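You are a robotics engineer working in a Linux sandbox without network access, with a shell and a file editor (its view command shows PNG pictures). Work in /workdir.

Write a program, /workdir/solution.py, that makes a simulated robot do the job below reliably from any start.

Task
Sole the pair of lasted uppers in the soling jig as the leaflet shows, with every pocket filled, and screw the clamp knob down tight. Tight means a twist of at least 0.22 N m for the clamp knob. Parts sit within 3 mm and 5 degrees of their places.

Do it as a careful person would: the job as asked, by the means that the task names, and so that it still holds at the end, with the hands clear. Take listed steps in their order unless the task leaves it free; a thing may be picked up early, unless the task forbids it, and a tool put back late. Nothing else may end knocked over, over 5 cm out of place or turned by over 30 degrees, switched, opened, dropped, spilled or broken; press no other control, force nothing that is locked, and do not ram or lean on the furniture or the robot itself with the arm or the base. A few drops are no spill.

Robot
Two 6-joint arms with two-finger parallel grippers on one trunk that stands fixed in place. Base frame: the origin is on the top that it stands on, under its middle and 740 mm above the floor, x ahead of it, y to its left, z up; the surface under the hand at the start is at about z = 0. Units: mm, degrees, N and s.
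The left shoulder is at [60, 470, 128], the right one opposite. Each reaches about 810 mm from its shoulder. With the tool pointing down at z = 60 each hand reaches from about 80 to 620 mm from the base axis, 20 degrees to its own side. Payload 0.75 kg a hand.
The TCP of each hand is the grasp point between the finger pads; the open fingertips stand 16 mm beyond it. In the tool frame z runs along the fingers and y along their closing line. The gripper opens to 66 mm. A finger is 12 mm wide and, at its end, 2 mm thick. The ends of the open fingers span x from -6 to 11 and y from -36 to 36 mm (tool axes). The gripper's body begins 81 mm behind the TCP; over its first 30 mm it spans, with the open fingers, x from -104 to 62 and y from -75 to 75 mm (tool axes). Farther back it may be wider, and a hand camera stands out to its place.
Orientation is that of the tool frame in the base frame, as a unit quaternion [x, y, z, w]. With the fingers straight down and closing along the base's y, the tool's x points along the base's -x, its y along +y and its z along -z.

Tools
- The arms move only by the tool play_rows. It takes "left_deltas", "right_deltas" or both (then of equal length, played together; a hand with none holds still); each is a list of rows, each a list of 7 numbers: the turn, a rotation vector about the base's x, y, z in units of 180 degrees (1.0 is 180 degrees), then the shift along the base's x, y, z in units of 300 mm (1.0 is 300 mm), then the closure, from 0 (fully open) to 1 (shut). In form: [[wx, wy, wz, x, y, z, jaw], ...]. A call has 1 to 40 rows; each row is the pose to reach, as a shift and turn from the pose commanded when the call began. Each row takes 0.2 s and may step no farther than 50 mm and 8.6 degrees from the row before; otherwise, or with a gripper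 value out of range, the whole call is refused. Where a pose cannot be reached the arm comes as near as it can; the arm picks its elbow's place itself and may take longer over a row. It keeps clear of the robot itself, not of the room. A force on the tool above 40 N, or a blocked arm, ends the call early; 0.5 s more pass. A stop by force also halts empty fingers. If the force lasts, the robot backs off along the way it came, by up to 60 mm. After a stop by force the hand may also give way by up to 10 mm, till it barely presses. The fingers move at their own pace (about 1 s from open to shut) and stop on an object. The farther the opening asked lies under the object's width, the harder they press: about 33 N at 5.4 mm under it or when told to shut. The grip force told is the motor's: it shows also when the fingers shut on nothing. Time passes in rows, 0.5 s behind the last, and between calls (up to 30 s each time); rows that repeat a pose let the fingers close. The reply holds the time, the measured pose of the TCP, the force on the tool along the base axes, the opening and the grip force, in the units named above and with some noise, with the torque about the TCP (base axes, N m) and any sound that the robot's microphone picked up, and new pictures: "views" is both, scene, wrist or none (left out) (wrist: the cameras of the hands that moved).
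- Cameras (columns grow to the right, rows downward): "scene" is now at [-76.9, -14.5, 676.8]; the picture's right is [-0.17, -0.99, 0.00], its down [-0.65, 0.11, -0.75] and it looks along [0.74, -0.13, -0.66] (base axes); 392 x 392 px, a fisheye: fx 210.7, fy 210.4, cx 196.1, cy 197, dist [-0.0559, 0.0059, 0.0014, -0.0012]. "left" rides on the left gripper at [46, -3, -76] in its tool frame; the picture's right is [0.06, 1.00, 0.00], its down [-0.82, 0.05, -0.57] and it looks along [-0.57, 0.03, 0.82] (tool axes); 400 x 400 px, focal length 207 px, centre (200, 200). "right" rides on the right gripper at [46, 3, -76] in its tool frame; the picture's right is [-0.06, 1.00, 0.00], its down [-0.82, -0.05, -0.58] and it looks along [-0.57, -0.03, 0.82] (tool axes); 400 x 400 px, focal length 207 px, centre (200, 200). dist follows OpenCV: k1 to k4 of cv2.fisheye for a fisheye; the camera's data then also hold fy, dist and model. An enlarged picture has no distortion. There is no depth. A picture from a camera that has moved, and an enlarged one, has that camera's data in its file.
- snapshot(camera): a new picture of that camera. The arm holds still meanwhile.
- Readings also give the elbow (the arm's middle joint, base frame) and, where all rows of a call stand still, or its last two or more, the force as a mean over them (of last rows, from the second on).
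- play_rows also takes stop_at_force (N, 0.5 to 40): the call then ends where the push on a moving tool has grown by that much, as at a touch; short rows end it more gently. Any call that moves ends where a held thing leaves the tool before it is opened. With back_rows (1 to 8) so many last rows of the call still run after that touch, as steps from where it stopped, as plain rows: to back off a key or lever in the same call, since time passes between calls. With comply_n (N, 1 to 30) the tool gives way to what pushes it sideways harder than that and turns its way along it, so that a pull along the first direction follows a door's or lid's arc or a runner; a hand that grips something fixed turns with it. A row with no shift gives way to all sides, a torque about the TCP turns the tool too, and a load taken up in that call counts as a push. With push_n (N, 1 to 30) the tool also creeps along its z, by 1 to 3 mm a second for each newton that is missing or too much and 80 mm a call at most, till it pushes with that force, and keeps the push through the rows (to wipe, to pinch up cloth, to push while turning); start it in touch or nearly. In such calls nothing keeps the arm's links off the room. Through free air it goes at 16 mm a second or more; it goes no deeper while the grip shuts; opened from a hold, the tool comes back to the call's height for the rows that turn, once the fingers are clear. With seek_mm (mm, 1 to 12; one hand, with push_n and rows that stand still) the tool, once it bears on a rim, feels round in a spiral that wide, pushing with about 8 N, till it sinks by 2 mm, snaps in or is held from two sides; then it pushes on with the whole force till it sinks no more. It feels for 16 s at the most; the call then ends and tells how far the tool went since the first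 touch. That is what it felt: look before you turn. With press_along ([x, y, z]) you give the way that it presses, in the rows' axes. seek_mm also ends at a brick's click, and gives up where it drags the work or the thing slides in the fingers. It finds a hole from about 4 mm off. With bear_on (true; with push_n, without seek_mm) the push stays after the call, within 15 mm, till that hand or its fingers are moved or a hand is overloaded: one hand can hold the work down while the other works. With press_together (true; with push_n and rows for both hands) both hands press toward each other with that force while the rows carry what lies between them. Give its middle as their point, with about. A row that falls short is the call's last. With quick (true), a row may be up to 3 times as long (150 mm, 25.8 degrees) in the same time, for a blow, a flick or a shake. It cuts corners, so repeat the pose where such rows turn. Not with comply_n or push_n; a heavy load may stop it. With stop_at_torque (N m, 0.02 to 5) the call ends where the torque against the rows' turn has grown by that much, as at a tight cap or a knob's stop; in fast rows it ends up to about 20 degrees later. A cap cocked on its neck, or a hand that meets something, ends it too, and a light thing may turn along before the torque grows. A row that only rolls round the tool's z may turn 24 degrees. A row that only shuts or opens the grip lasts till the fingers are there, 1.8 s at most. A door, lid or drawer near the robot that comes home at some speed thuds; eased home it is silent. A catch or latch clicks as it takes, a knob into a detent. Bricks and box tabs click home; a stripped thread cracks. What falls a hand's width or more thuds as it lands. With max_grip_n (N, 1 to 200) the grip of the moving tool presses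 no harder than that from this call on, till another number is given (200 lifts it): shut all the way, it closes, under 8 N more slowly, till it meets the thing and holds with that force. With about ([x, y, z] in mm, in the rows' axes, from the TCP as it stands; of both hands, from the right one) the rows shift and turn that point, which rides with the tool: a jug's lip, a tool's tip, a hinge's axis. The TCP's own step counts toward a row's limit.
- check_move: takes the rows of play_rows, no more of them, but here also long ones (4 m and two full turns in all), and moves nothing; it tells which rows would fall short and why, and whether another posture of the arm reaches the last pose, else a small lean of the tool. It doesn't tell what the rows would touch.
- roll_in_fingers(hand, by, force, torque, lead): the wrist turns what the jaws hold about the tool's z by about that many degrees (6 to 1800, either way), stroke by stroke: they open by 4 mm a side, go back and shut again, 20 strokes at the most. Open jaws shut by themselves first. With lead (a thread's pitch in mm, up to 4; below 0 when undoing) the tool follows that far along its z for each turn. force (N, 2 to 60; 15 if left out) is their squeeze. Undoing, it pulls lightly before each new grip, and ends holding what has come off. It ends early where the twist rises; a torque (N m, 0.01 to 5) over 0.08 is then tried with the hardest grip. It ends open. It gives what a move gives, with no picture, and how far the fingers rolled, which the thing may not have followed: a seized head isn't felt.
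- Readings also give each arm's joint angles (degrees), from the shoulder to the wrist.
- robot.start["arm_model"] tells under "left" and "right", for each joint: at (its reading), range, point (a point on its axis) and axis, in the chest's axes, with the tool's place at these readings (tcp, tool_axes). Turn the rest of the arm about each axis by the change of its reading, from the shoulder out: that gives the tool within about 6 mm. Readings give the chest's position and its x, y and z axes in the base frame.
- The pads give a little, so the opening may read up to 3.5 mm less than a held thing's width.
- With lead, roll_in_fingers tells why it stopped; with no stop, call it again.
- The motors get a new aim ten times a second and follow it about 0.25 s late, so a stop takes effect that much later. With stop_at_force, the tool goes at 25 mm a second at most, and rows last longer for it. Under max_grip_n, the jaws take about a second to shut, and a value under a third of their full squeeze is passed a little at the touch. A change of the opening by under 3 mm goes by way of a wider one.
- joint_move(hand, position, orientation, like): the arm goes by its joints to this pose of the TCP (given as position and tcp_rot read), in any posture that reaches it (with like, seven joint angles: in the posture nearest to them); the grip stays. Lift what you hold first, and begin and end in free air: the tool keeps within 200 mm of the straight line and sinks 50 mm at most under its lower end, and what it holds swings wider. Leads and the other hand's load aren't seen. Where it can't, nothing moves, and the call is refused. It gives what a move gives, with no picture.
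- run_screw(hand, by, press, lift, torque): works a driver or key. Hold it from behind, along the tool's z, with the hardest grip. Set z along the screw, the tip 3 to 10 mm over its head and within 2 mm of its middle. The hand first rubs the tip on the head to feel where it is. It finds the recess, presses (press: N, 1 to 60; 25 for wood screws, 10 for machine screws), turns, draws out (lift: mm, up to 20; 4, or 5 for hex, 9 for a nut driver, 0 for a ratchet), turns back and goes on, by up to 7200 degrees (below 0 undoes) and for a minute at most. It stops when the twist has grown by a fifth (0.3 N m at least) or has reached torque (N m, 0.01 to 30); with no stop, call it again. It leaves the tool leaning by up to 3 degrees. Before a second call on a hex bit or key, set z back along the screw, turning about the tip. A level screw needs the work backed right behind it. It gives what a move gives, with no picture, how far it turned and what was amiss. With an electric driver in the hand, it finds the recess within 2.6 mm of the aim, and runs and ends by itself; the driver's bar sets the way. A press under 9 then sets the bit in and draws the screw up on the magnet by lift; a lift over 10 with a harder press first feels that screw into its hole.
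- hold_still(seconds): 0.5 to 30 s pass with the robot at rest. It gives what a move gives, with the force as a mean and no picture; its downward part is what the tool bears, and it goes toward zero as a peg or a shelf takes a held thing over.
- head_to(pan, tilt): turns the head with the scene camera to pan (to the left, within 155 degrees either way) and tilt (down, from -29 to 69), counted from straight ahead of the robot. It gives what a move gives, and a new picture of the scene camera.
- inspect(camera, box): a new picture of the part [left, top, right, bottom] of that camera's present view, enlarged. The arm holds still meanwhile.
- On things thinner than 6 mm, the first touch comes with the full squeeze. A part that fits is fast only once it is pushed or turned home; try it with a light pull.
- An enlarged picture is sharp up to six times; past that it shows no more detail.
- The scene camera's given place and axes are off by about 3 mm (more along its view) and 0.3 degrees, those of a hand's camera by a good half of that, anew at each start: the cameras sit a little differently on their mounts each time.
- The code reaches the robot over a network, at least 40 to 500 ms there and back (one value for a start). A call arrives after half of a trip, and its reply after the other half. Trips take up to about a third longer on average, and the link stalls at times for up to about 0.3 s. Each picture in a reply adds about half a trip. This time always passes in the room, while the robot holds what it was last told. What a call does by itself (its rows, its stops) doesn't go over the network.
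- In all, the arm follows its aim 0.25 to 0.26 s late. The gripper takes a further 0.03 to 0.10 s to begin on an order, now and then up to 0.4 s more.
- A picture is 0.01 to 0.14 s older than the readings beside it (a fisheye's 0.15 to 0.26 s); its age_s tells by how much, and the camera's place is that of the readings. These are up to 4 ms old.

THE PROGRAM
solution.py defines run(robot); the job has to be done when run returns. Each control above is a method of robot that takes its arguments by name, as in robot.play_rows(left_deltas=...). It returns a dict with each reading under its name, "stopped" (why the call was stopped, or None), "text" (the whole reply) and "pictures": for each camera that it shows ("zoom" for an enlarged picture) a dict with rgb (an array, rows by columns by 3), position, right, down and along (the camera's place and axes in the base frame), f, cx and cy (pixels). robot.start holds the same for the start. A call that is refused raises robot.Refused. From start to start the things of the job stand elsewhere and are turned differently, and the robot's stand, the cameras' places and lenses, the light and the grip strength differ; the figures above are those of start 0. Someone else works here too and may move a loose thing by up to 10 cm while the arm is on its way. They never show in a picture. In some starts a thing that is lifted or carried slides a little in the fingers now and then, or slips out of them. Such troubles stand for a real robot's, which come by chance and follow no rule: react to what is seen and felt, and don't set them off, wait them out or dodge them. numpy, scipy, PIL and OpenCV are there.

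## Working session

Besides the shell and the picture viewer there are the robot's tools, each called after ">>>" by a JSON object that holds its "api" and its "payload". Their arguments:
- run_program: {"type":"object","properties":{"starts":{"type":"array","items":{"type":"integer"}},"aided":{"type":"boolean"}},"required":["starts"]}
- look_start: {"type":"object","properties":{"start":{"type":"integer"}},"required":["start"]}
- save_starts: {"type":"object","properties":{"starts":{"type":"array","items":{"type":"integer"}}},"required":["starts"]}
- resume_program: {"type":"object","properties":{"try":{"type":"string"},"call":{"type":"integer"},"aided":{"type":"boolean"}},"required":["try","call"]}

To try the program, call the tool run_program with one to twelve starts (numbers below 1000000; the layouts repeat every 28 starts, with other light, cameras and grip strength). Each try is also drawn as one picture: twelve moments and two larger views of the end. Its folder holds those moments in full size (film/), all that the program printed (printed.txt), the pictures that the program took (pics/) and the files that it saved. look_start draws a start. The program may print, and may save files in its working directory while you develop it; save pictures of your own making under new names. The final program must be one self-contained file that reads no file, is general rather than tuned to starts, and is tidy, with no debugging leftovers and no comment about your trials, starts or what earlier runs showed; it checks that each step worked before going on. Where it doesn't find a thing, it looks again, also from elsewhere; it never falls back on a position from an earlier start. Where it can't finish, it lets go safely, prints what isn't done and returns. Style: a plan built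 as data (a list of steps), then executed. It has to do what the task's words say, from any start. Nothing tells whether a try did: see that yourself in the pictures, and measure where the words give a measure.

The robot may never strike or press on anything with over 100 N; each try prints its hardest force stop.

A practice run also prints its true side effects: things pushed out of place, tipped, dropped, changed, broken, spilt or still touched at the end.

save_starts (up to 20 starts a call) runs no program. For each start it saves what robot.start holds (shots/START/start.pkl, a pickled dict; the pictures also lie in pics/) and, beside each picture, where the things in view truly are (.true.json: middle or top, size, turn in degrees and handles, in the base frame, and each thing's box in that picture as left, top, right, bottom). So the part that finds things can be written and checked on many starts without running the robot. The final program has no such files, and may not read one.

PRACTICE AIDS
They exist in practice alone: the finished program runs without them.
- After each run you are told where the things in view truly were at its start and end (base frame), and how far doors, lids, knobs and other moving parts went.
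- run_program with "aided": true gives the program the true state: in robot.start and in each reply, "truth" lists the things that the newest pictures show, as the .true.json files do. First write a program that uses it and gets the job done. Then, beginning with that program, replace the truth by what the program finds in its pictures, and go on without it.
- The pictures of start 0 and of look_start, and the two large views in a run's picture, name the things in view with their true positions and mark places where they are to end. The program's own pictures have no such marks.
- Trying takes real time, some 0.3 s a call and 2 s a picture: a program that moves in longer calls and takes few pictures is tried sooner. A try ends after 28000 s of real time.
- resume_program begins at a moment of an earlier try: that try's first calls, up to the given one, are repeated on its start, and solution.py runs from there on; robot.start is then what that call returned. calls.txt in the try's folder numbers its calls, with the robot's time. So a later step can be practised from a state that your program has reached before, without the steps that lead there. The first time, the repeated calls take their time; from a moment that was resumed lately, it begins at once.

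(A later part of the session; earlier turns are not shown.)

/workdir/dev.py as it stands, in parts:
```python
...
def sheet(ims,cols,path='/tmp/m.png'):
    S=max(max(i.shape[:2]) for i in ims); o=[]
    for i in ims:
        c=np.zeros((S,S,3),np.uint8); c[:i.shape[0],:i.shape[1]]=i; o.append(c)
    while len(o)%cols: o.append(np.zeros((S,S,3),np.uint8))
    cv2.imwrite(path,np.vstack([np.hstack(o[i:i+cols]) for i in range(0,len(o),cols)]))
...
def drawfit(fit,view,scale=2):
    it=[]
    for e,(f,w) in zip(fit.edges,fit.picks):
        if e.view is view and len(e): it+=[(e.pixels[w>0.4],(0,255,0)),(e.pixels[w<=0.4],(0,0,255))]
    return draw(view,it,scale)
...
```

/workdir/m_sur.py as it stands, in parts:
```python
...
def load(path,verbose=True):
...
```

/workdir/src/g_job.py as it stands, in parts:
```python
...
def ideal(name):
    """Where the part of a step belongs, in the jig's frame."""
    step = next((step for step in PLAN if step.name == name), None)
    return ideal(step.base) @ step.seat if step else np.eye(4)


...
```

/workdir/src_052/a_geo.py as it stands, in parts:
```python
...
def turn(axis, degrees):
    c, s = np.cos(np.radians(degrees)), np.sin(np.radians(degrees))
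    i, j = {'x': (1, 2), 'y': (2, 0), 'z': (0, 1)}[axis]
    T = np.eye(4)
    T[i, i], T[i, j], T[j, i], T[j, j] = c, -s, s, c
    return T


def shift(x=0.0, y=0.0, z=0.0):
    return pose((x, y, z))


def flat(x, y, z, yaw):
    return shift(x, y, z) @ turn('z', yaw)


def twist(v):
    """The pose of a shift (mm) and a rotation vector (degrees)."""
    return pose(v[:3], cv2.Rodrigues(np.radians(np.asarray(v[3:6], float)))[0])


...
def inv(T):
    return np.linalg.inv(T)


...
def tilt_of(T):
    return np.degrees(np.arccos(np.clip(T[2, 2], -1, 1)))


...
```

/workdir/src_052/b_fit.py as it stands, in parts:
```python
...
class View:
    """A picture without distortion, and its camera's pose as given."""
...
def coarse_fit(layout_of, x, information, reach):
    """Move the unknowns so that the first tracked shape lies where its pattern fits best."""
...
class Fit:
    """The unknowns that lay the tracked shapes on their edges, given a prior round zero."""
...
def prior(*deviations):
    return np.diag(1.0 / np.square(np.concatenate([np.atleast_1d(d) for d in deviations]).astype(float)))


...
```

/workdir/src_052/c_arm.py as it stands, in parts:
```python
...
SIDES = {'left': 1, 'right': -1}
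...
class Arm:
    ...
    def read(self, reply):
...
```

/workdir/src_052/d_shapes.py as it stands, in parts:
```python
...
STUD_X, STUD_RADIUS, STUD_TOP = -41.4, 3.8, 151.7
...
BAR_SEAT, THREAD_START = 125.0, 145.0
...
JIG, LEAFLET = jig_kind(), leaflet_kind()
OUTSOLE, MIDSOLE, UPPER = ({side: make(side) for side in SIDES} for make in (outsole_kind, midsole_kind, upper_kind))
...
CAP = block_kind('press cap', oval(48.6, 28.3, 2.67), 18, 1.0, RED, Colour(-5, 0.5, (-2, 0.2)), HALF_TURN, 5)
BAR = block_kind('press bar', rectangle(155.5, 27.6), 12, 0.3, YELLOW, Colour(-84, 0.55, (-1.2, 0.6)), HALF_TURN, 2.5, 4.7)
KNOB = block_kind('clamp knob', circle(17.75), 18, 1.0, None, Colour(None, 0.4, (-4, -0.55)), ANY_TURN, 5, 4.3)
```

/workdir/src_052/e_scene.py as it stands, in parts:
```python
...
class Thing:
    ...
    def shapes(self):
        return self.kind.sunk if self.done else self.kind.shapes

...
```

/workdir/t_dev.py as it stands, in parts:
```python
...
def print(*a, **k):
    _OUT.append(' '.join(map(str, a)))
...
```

View /tmp/m.png

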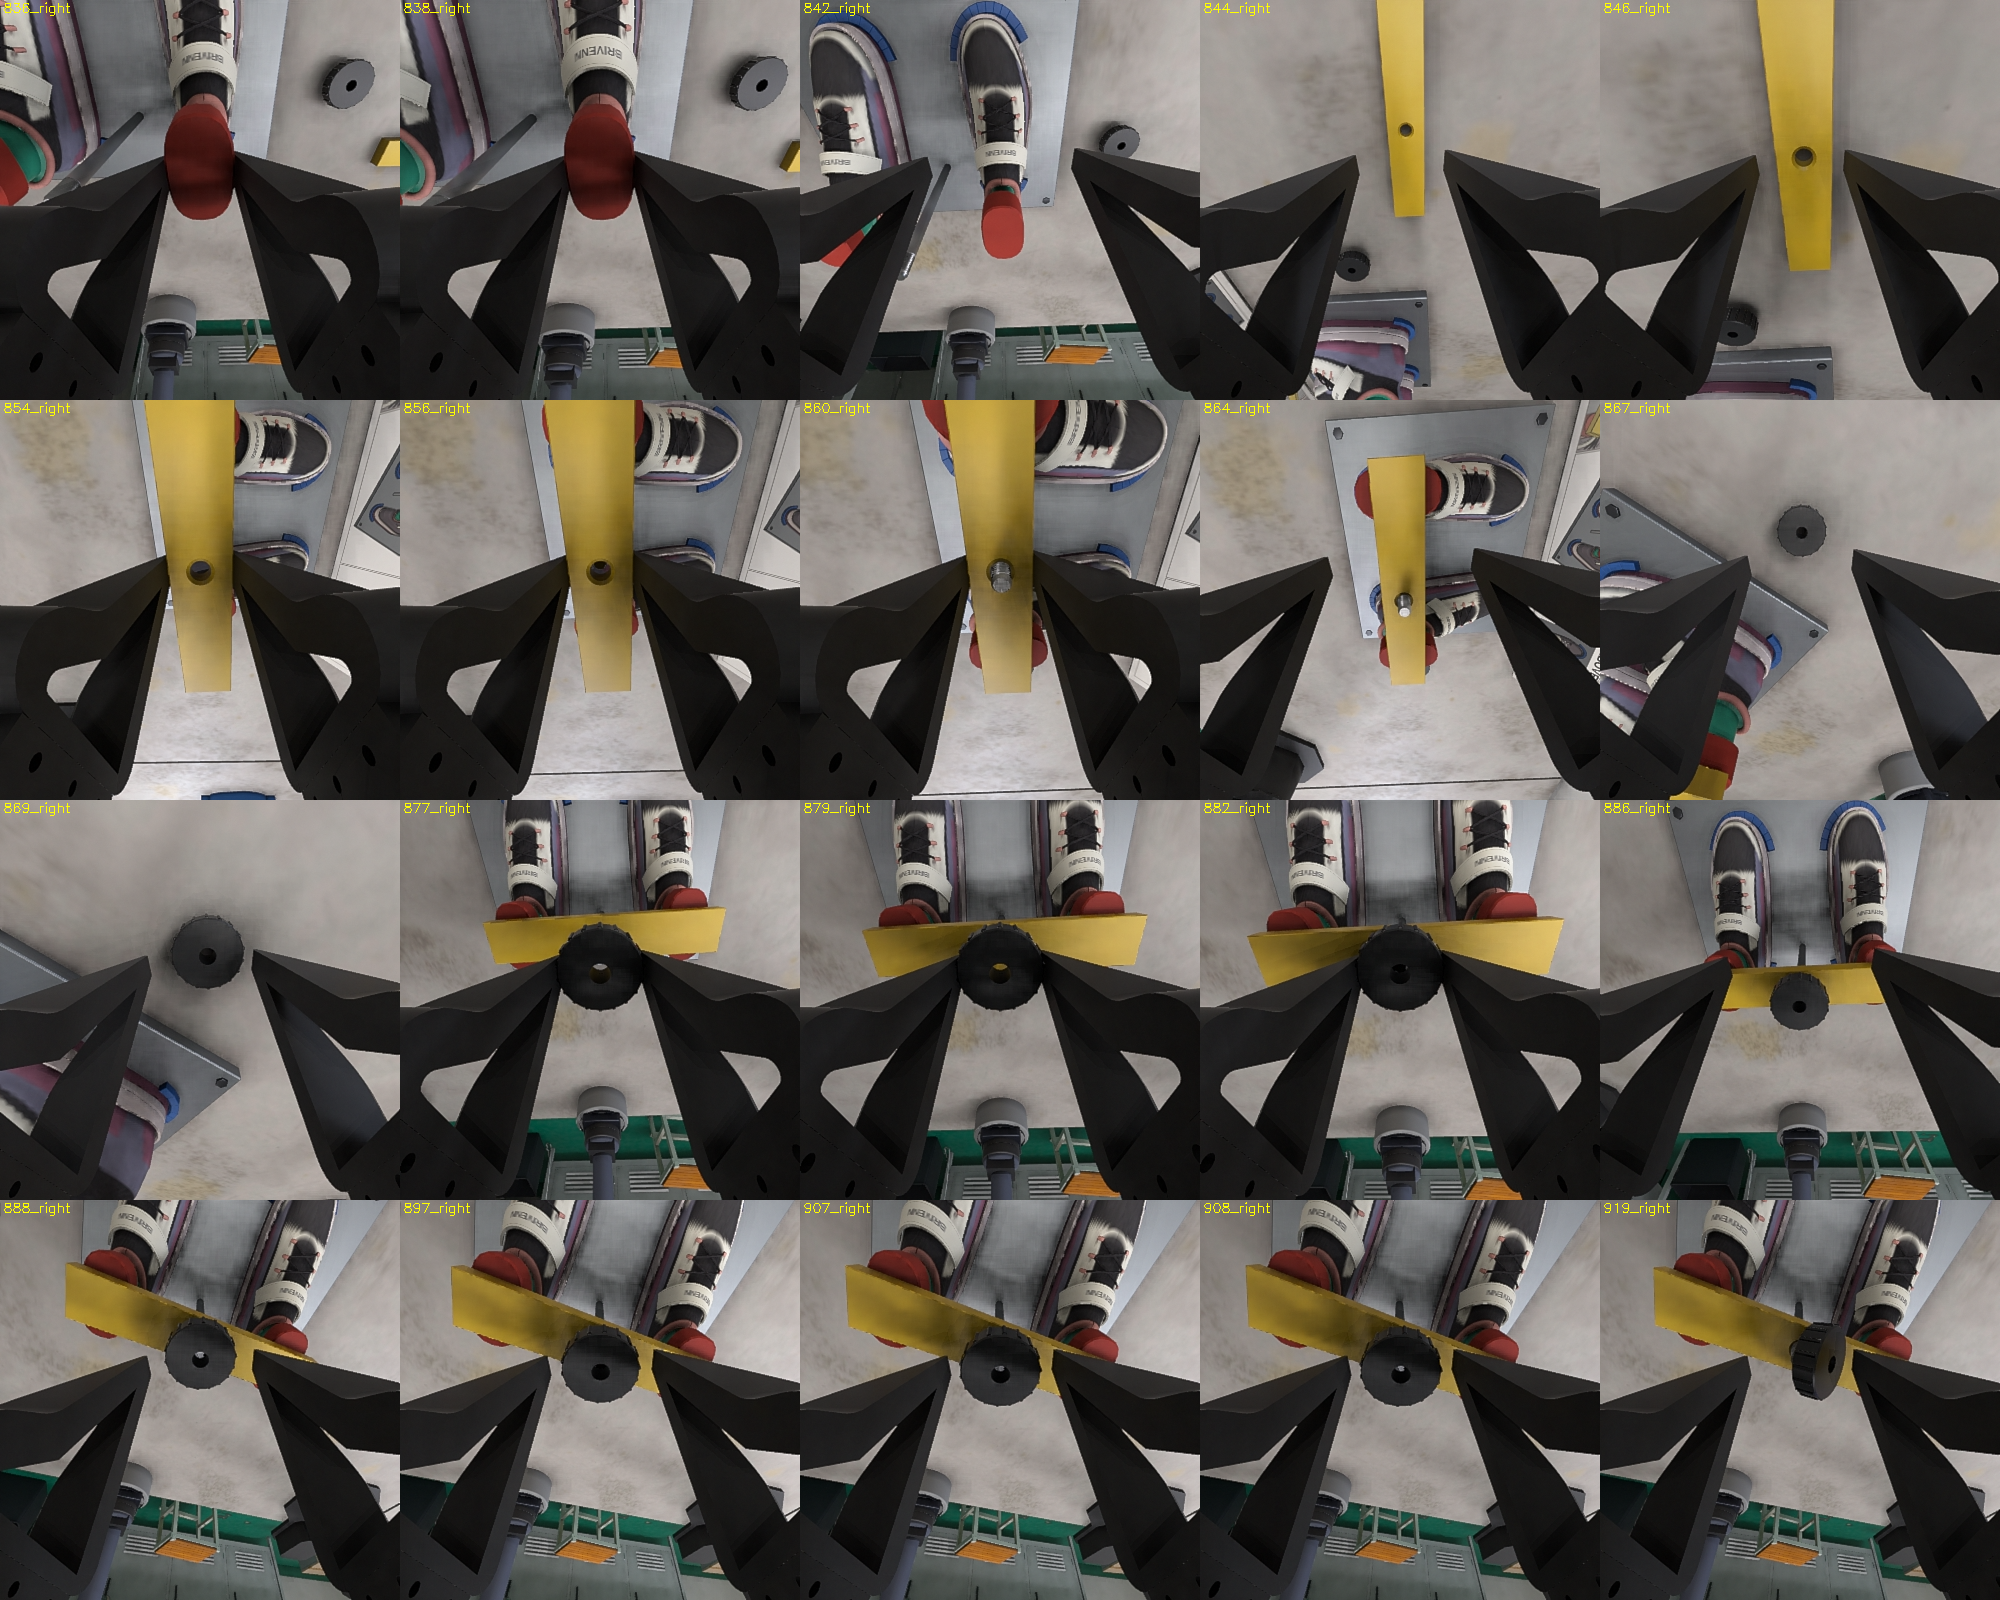

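```bash
cd /workdir && cat > m_kn4.py <<'E'
import glob,re,sys
for f in sorted(sum((glob.glob(f'runs/{p}_*/out.txt') for p in sys.argv[1:]),[])):
    s=open(f).read()
    if '== tightening' not in s: continue
    t=s[s.index('== tightening'):]
    w=re.findall(r'wrench (\w)\w+ (\S+)',t)[0]
    o=[]
    for z0,F,n,tq,rel,kz,z1 in re.findall(r'gap 0.0 -> \S+ \S+ z (\S+) F \[(.*?)\]\n(?:  STOP.*\n|   tw.*\n)*   stroke (\d+) (\S+) \[(.*?)\] (\S+)\n  gap \S+ -> \S+ \S+ z (\S+)',t):
        r=[float(x) for x in rel.split()]; z=r[2]+float(kz)
        o.append('%.0f%+.1f%+.1f'%(float(z0)-float(kz),z-float(z0),float(z1)-z)+('' if int(n)>295 else f'/{n}'))
    print(f[5:17],w[0],w[1][:3],len(o),' '.join(o))
E
python m_kn4.py 038 040 041 045 047; sed -n '/== tightening/,$p' runs/040_start34/out.txt | grep -v ' tw \| L[0-9]' | cut -c1-150 | head -40
```

```text
038_start28/ l 0.0 8 26-0.1+0.2 25-0.7+0.5 25-0.5+0.1 25-1.0+0.3 24-0.7+0.4 23-1.3-0.2 24-1.1-0.3 24-0.6+0.9/156
038_start33/ r 0.9 8 22-1.1-0.8 24-0.1+1.2 24-0.1+0.7 24+0.0+3.8 25-0.0+0.1 26-0.2+0.5 24-0.2+3.0 24+0.0+0.8/129
038_start35/ l 0.0 8 25-1.1-1.4 26-0.5+0.4 25-0.7+0.1 25-1.1+0.0 26-1.4-0.1 25-1.5-0.8 23-1.0-0.3 22-0.3-0.0/115
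038_start37/ r 0.0 8 24-1.0-0.2 25-0.9+4.3 26-0.7+0.2 25-0.7+0.4 25-0.7+2.8 26-0.9+0.5 26-0.7+0.1 25-0.6+1.0/108
038_start38/ r 0.0 8 24-0.4-0.3 24-0.9+0.4 25-1.1-0.2 25-0.6+1.0 24-0.4+0.5 24-1.4-0.2 25-1.2-0.3 23-0.7+1.0/168
038_start42/ r 0.0 8 25-1.0-0.0 25-0.7+0.3 25-0.8+0.4 27-1.1+1.6 26-0.7+0.5 26-0.5+1.3 25-0.8+0.3 28-0.1+0.3/132
038_start43/ r 0.9 8 23-1.4+0.1 25-0.2+0.3 24-0.6+0.2 24-0.9-0.0 24-1.3+0.0 30-0.3+0.0 24-1.3-0.2 26-0.3-0.2/138
038_start45/ l 0.0 8 23-1.0+0.0 24-0.8+0.1 24-0.6+0.2 25-1.5+0.0 25-0.3+0.1 27-0.5+0.1 25-1.5-0.7 24-0.3+0.0/105
038_start46/ r 0.0 8 26-1.1+0.0 25-0.4+0.8 25-1.0+0.1 24-0.9+0.1 23-0.9+0.0 24-0.4-0.2 24-0.7-0.1 25-0.2+0.0/107
038_start47/ r 0.0 8 25+1.5+2.9 24-0.7+1.2 25-0.5+3.2 26+1.4+0.6 26+0.0+2.6 24+1.6+0.4 24-0.5+0.3 26+1.3+1.0/132
040_start29/ r 0.0 9 27+2.7+7.5/213 22-1.0-0.5 24-0.7+4.0 25-1.1+0.3 26-0.4+1.2 25-0.7+0.5 25-0.7+1.7 27-0.6+0.3 25-0.5-1.4/97
040_start30/ r 0.0 8 26-1.3-0.1 25-0.7+0.6 25-0.8+3.8 25-0.8+3.2 26-0.7+3.7 25-0.8+0.3 25-1.0+1.9 25-0.4+0.0/124
040_start31/ r 0.9 8 24-0.4+0.1 25-0.3-0.0 24-0.6+0.2 25-0.5+0.0 24-0.2+0.2 24-0.4+0.0 25-0.2+0.2 27-0.9-0.9/132
040_start32/ l 0.0 9 26+3.2+0.4 26-0.8+0.0 25-0.7+0.4 25-0.9+0.3 25-0.8+0.5 25-0.6+0.2 26-0.6+0.5 25-0.7+1.1 25-0.2-0.2/127
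040_start34/ r 0.9 11 24+3.9-2.9 27+9.9+1.2 24+5.2+4.3 25+0.0+0.1 25-0.3+0.4 25-0.5+0.5 26-0.3+0.2 25-0.2+0.4 25-0.3+0.3 24-0.5+0.1 26-0.2+0.2/107
040_start39/ r 0.0 8 23-1.1-0.2 24-0.9+0.1 24-0.9+0.1 26-1.4+0.1 24-1.2-0.1 25-0.9+0.1 24-1.2+0.0 25+0.3+0.1/178
040_start41/ r 0.0 8 24-0.3+2.4 25-0.4+2.3 25-0.4+0.0 25-0.5+0.2 25-0.2+0.2 24-0.1+0.7 26-0.5+1.9 25-0.8+0.4/135
040_start44/ l 0.0 8 26-0.5+1.7 26-0.7+0.2 24-0.6+0.3 25-0.6-0.2 25-0.6-0.0 25-0.5+0.7 24-0.6+0.5 25-0.1+1.6/186
040_start56/ l 0.0 8 22-1.1-1.6 23-1.2-0.1 24-1.8-0.2 25-0.6+0.1 24-1.0-0.2 23-1.4-1.2 24-0.3-0.4 23-0.3+0.7/121
040_start58/ r 0.0 8 25-1.2-0.2 24-0.4+0.2 24-0.5+0.7 23-0.3+0.3 23-0.5+0.7 24-0.2+0.9 25-0.5+8.4 26-0.3+0.3/111
040_start59/ r 0.0 9 24+9.3-1.7 26-0.4+0.1 25-0.7+0.1 25-1.1+0.1 24-0.9+0.2 25-0.9+0.1 25-0.9+0.0 25-0.7+0.1 24-0.5+0.1/233
040_start60/ l 0.0 8 25-1.1-1.0 26-0.9+0.1 24-0.8+0.6 26-0.5+0.2 26-0.8+0.3 25-0.9+1.6 24-0.6+0.7 26+0.1-0.1/130
041_start61/ r 0.9 8 24-1.2-0.2 24-0.2+1.2 25-0.5+6.1 25-0.3+0.9 24-0.1+1.3 26-0.2-0.1 26-0.3+0.8 25-0.2+1.9/116
041_start63/ l 0.0 8 25-0.4+0.2 26-0.9+0.2 25-0.8+0.9 24-1.1-0.4 23-1.1-2.5 24-0.7+0.4 24-1.4-0.3 24-0.7+0.5/197
041_start64/ r 0.0 8 23-1.3-0.1 24-0.6-0.1 24-0.6-0.1 26-0.5+0.1 27-0.6+0.2 25-0.5-0.1 25-0.5+0.1 26-0.4+0.1/109
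041_start66/ r 0.0 9 26+2.6+0.2 26-0.3+0.0 24-0.7+0.5 25-0.8+0.1 27-0.8+1.9 25-0.6-0.5 25-1.2-0.1 26-1.0+0.1 23+0.0+0.1/138
041_start67/ r 0.0 8 25-0.4-0.1 24-1.1+0.2 26-1.4+0.2 24-1.2+0.2 25-1.4+0.2 25-0.8+0.0 24-1.5+0.2 24-0.7+0.0/182
041_start68/ r 0.9 8 23-1.5-0.2 25+0.0+1.1 24-0.4+0.5 26-0.3+0.3 26-0.2+2.0 26-0.2+0.2 25-0.6+0.2 26+0.4+0.0/128
041_start70/ r 0.0 9 24-0.1+0.2 24-0.5+0.4 24-0.9+4.0 26-1.2+0.6 25-0.5-0.1 25-0.9+0.0 25-0.5+0.1 26-0.5+2.4 26-0.1+3.6/103
041_start71/ r 0.0 8 24-1.7-3.0 24+0.0+0.0 25-0.5+0.2 25+0.0-0.1 26-0.5-0.2 24+0.0-0.2 24+0.0-0.2 25+0.6+0.2/154
041_start73/ l 0.0 9 26+3.0-0.7 25-0.8+0.1 24-0.9+0.1 25-0.5+0.2 26-1.7+0.1 27-1.2+0.2 25-1.4-2.6 24-0.3+0.0 25+0.0-0.3/168
041_start74/ r 0.0 8 21-1.3-4.0 25-1.0+0.0 26-0.8+0.3 24-0.5-0.1 25-0.9+0.1 25-0.6+4.2 24-0.5-0.1 26-0.1+0.1/152
041_start75/ r 0.0 8 24-1.0+1.0 25-0.8+0.6 27-1.2+2.2 26-0.9+0.4 25-1.1+0.1 25-0.6+0.8 23-0.8+6.5 24-0.3-0.1/165
045_start65/ r 0.0 8 25-1.0+0.3 24-0.9+1.3 24-1.0+1.6 25-1.0+0.2 25-0.7+0.3 26-0.6+0.4 25-1.0+0.3 25-0.2+0.7/125
045_start69/ r 0.0 8 25-0.7+0.6 30-0.5+4.1 25-0.6+0.2 25-0.8+0.2 26-0.5+3.2 24-0.7+0.2 24-1.0+0.3 25-0.6+0.1/134
045_start72/ l 0.0 8 26-0.9+1.2 25-0.5+1.3 25-0.6+0.8 25-0.5+0.8 25-0.7+1.5 25-0.6+1.3 25-0.4+1.1 24+0.0+1.6/116
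045_start84/ l 0.0 8 26-0.2+0.2 26-0.3+0.1 24-0.4+0.3 25-0.9+0.7 25-0.7+0.9 25-0.8+0.4 25-0.7+0.1 24-0.4+0.7/108
045_start85/ r 0.0 8 26-0.9+2.2 24-1.4-0.4 24-0.6+1.5 24-0.8+5.0 27-1.5+0.0 26+0.4+0.4 25-0.6+4.3 26-0.2-4.4/127
045_start86/ r 0.0 8 24-1.2-3.0 24-0.6+0.3 25-0.9+0.9 23-1.2-1.0 24-1.2+2.1 25-0.8+0.3 24-0.5+0.3 24-0.1+3.3/117
045_start87/ r 0.9 9 25+0.0+0.2 24-0.4+0.0 25-0.2+0.0 26-0.5+0.1 24-0.5+0.2 24+0.0+0.0 26-0.2+0.1 23-0.5+0.9 24-0.1-0.6/52
045_start88/ l 0.0 8 26+0.0+0.3 26-0.5+0.2 25-0.7+0.0 25-0.7+0.5 25-0.9+0.2 24-0.7+0.1 25-1.0+0.3 25-0.7+1.6/198
045_start89/ r 0.9 8 26-1.5+0.1 24-0.6+5.3 24-0.7-0.1 25-0.3+3.2 25-0.7+3.4 27-0.4+2.4 26-0.4+0.2 27-0.2+3.8/127
045_start90/ r 0.0 8 24-1.4-0.3 23-0.8+2.6 24-0.8+0.9 25-0.6+0.3 25-0.7+0.3 25-0.8+4.8 26-0.9+0.1 26-0.3+6.2/130
045_start91/ l 0.0 8 24-1.1-0.5 24-1.1-1.3 25-1.2-0.3 26-0.5+0.3 25-1.3-0.8 25-0.9-0.2 25-1.2-2.0 25-0.1+2.9/141
045_start92/ r 0.0 8 26-1.0+0.1 25-0.4-0.1 26-0.7-0.1 25-1.0+0.2 25-0.5-0.1 25-0.8+0.1 26-0.7+5.6 24-0.1+0.0/158
047_start22/ r 0.0 9 26+2.6-0.6 25-0.3+0.3 25-0.8+0.2 25-0.4+0.1 25-0.4+1.4 25-0.6+0.6 26-0.9+2.0 24-0.6+1.7 25+0.1-1.2/145
047_start26/ r 0.0 8 26+1.1-1.3 26-0.9+1.1 25-0.7+0.2 25-0.9+2.6 25-0.6+2.1 26-0.8+0.2 25-0.7+0.4 25-0.1+3.6/141
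047_start27/ r 0.0 8 26-1.7-1.1 24-0.8+0.4 25-0.5+0.5 25-0.7+0.4 26-0.6+0.4 25-0.4+0.3 23-0.8+0.4 25-0.2+0.8/130
== tightening call 550 t 1181
  wrench right 0.9999999999999002
   bar 0.1 [-41.3   0.1 125.1]
  gap 0.0 -> 35.5 32.4N z 168.9 F [2.9  4.71 1.35]
   stroke 300 0.03 [-0.2 -0.9 27.9] 144.9
  gap 47.5 -> 47.4 0.1N z 169.9 F [ 9.7  15.09  3.38]
   bar -0.0 [-41.8   0.6 125.1]
  gap 0.0 -> 35.6 32.5N z 171.5 F [ 7.86 13.88  1.53]
   stroke 300 0.03 [ 1.1 -0.9 36.9] 144.5
  gap 47.5 -> 47.3 0.0N z 182.6 F [-5.37 -8.25 -5.59]
   bar -0.2 [-41.5  -0.3 125.1]
  gap 0.0 -> 34.9 33.5N z 168.3 F [6.26 9.06 1.33]
   stroke 300 0.03 [-0.1 -0.7 29. ] 144.5
  gap 47.5 -> 47.3 0.0N z 177.8 F [-2.76 -4.56 -4.8 ]
   bar -0.4 [-41.6  -0.7 125.1]
  gap 0.0 -> 35.0 33.5N z 169.9 F [10.02 15.71  3.56]
   stroke 299 0.07 [ 0.2 -0.4 25.4] 144.5
  gap 47.5 -> 48.0 0.0N z 170.0 F [ 5.78  8.8  -1.62]
   bar -0.3 [-41.4  -0.6 125.1]
  gap 0.0 -> 34.8 32.6N z 168.3 F [11.78 18.66  3.18]
   stroke 300 0.08 [ 0.4  0.1 24.3] 143.7
  gap 47.5 -> 48.0 0.1N z 168.4 F [ 3.21  4.98 -3.76]
   bar -0.2 [-41.5  -1.  125.1]
  gap 0.0 -> 35.0 33.0N z 167.9 F [ 8.71 13.78  1.55]
   stroke 300 0.03 [ 0.3 -0.8 24.6] 142.8
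  gap 47.5 -> 47.7 0.1N z 167.9 F [ 0.97  0.88 -4.24]
   bar -0.1 [-41.7   0.4 125.1]
  gap 0.0 -> 35.0 32.9N z 168.0 F [ 4.55  6.44 -1.42]
   stroke 300 0.04 [ 0.4 -0.  25.6] 142.1
  gap 47.5 -> 47.8 0.1N z 167.9 F [ 8.17 13.11  1.56]
   bar -0.3 [-42.3   1.3 125.1]
  gap 0.0 -> 35.0 33.1N z 166.1 F [ 7.99 12.75  1.7 ]
   stroke 300 0.05 [ 0.3 -0.5 24.9] 141.0
  gap 47.5 -> 47.9 0.1N z 166.3 F [ 0.97  1.93 -4.91]
   bar -0.2 [-41.8  -0.1 125.1]
  gap 0.0 -> 34.6 32.6N z 165.1 F [ 8.08 13.53  1.35]
   stroke 300 0.03 [ 0.2 -0.7 24.7] 140.1
  gap 47.5 -> 47.9 0.1N z 165.1 F [ 5.27  9.1  -0.82]
   bar -0.1 [-41.7  -0.5 125.1]
  gap 0.0 -> 34.9 33.1N z 163.4 F [ 6.71 10.5   0.95]
```

```bash
cd /workdir && P=runs/052_start97/pics; python - <<'E'
import json,cv2,numpy as np
P='runs/052_start97/pics/'; ims=[]
for n in (882,886,888,897,907,919):
    d=json.load(open(f'{P}{n}_right.json')); print(n,d.get('position'),d.get('along'))
    im=cv2.imread(f'{P}{n}_right.png')[90:250,120:280]; im=(255*(im/255)**0.6).astype(np.uint8); ims.append(cv2.resize(im,None,fx=3,fy=3,interpolation=cv2.INTER_CUBIC))
cv2.imwrite('/tmp/m.png',np.vstack([np.hstack(ims[:3]),np.hstack(ims[3:])]))
E
```

```text
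882 [396.2, -21.7, 248.4] [-0.4871, 0.081, -0.8696]
886 [431.2, -24.1, 279.1] [-0.4797, 0.0798, -0.8738]
888 [408.3, 0.6, 268.0] [-0.5409, -0.1755, -0.8226]
897 [408.3, 0.7, 255.1] [-0.5437, -0.1772, -0.8204]
907 [407.8, 0.4, 251.6] [-0.5454, -0.1771, -0.8193]
919 [408.3, -1.4, 258.6] [-0.5391, -0.1691, -0.8251]
```

View /tmp/m.png

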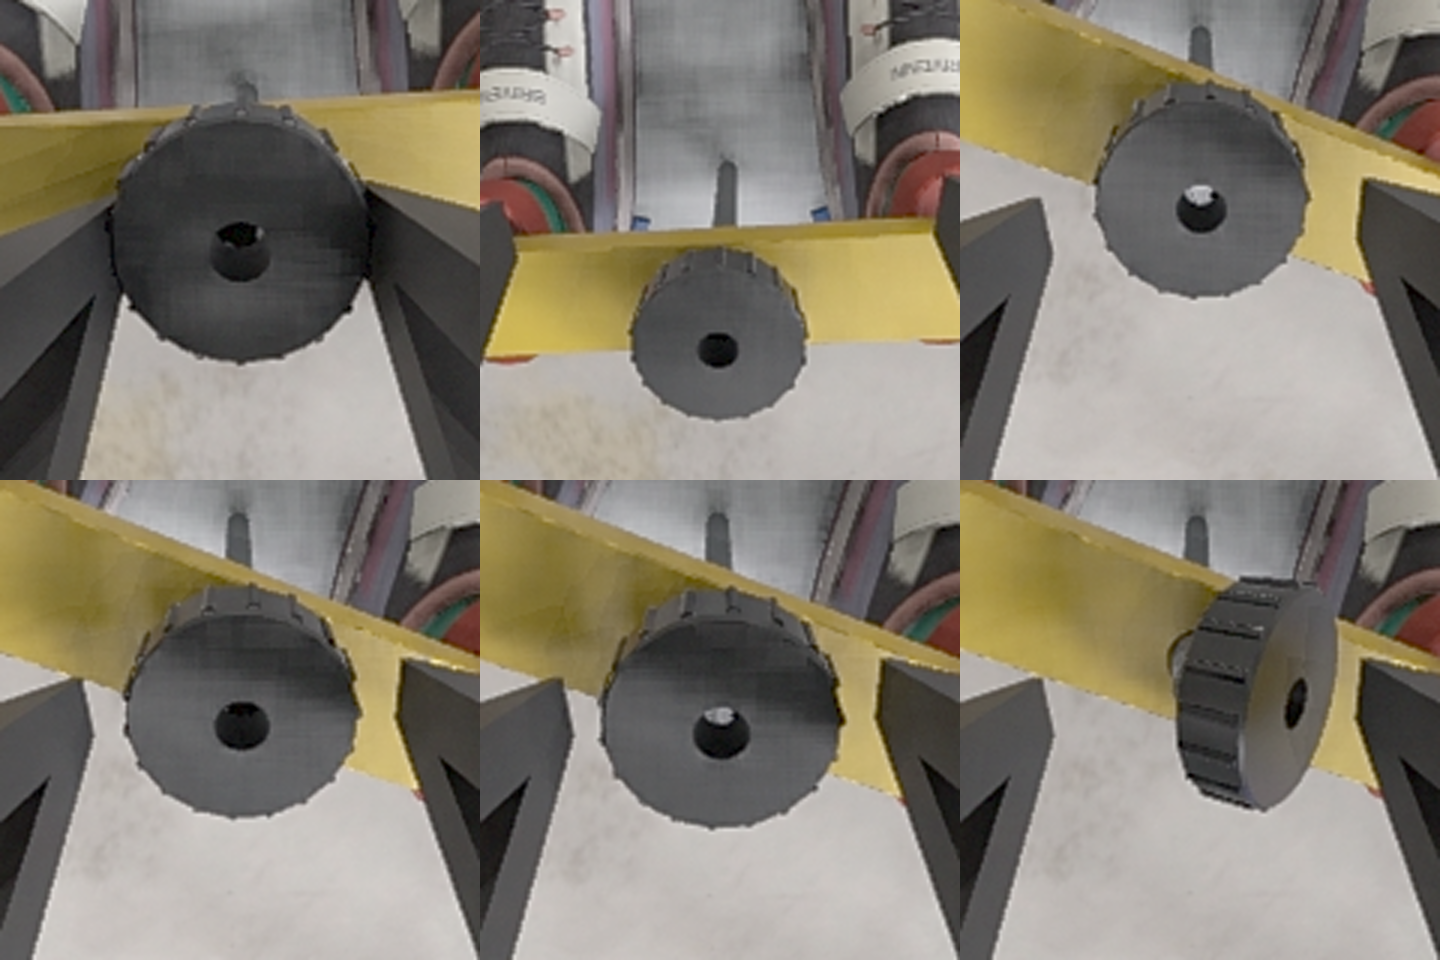

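```bash
cd /workdir && cat > m_top.py <<'E'
exec(open('dev.py').read())
P='runs/052_start97/pics/'
def load(n):
    d=json.load(open(f'{P}{n}_right.json')); d['rgb']=cv2.imread(f'{P}{n}_right.png')[...,::-1]; return View(d)
v=load(919); J=flat(410,-20,0,0)
bar=J@flat(STUD_X,0,BAR_SEAT,90); caps=[J@ideal(s+' cap') for s in SIDES]; ups=[(UPPER[s],J@ideal(s+' upper')) for s in SIDES]
K0=J@flat(STUD_X,0,155,-70)@shift(x=12)@turn('y',65)@shift(z=-9)
def lay(x):
    B=inv(v.given@twist(x)); return [(v,s,B@T,True) for k,T in [(BAR,bar),(CAP,caps[0]),(CAP,caps[1]),(JIG,J)]+ups for s in k.shapes]+[(v,KNOB.shapes[0],B@K0,False)]
info=prior([10,10,10,4,4,4]); x,_=coarse_fit(lay,np.zeros(6),info,40); f=Fit(lay,x,info,(14,8,4,2,2)); print(f.x,f.scores); B=inv(v.given@twist(f.x)); ims=[drawfit(f,v)]
res=[]
for b in range(0,360,20):
  for th,r in ((65,12),):
    K=J@flat(STUD_X,0,156,b)@shift(x=r)@turn('y',th)
    g=Fit(lambda x:[(v,KNOB.shapes[0],B@K@twist(x)@shift(z=-9),True)],np.zeros(6),prior([2,2,2,8,8,1]),(8,4,2,2)); T=inv(J@shift(STUD_X))@K@twist(g.x)
    print(b,round(g.merit,2),T[:3,3].round(1),round(tilt_of(T)),round(np.degrees(np.arctan2(T[1,2],T[0,2])))); res.append(g)
ims.append(drawfit(max(res,key=lambda g:g.merit),v)); sheet(ims,2)
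E
python m_top.py
```

```text
[ 5.71 -4.92  4.34 -1.02  1.36  3.7 ] [0.5147053733749147, 0.5559493526089724, 0.44915066978994883, 0.4337759452061895, 0.9046739141895601, 0.8842035231847328, 0.0, 0.6862832991639654, 0.0, 0.7971134040710207]
0 0.28 [ 10.9  -0.6 155.2] 70 -11
20 0.2 [ 11.6   1.4 156.3] 64 20
40 0.15 [  9.4   8.3 156. ] 68 34
60 0.12 [  5.3  10.7 155.4] 66 53
80 0.19 [  3.4  10.7 159.1] 47 81
100 0.1 [ -1.4  12.1 155.9] 60 98
120 0.14 [ -7.1  14.8 157.3] 64 115
140 0.1 [ -8.4   5.9 155.9] 63 132
160 0.07 [-12.3   5.5 156.3] 57 146
180 0.13 [-11.5  -0.9 156.3] 61 -175
200 0.17 [ -8.7  -3.8 154.6] 58 -168
220 0.21 [ -6.9  -4.9 154.3] 73 -152
240 0.22 [ -6.5  -8.  155.5] 81 -113
260 0.24 [ -0.3 -14.8 156.1] 70 -93
280 0.39 [  1.7 -11.8 153.2] 67 -72
300 0.61 [  5.   -8.1 156.6] 59 -68
320 0.42 [  5.4 -10.6 154.8] 69 -68
340 0.23 [ 10.6  -3.6 153. ] 64 -34
```

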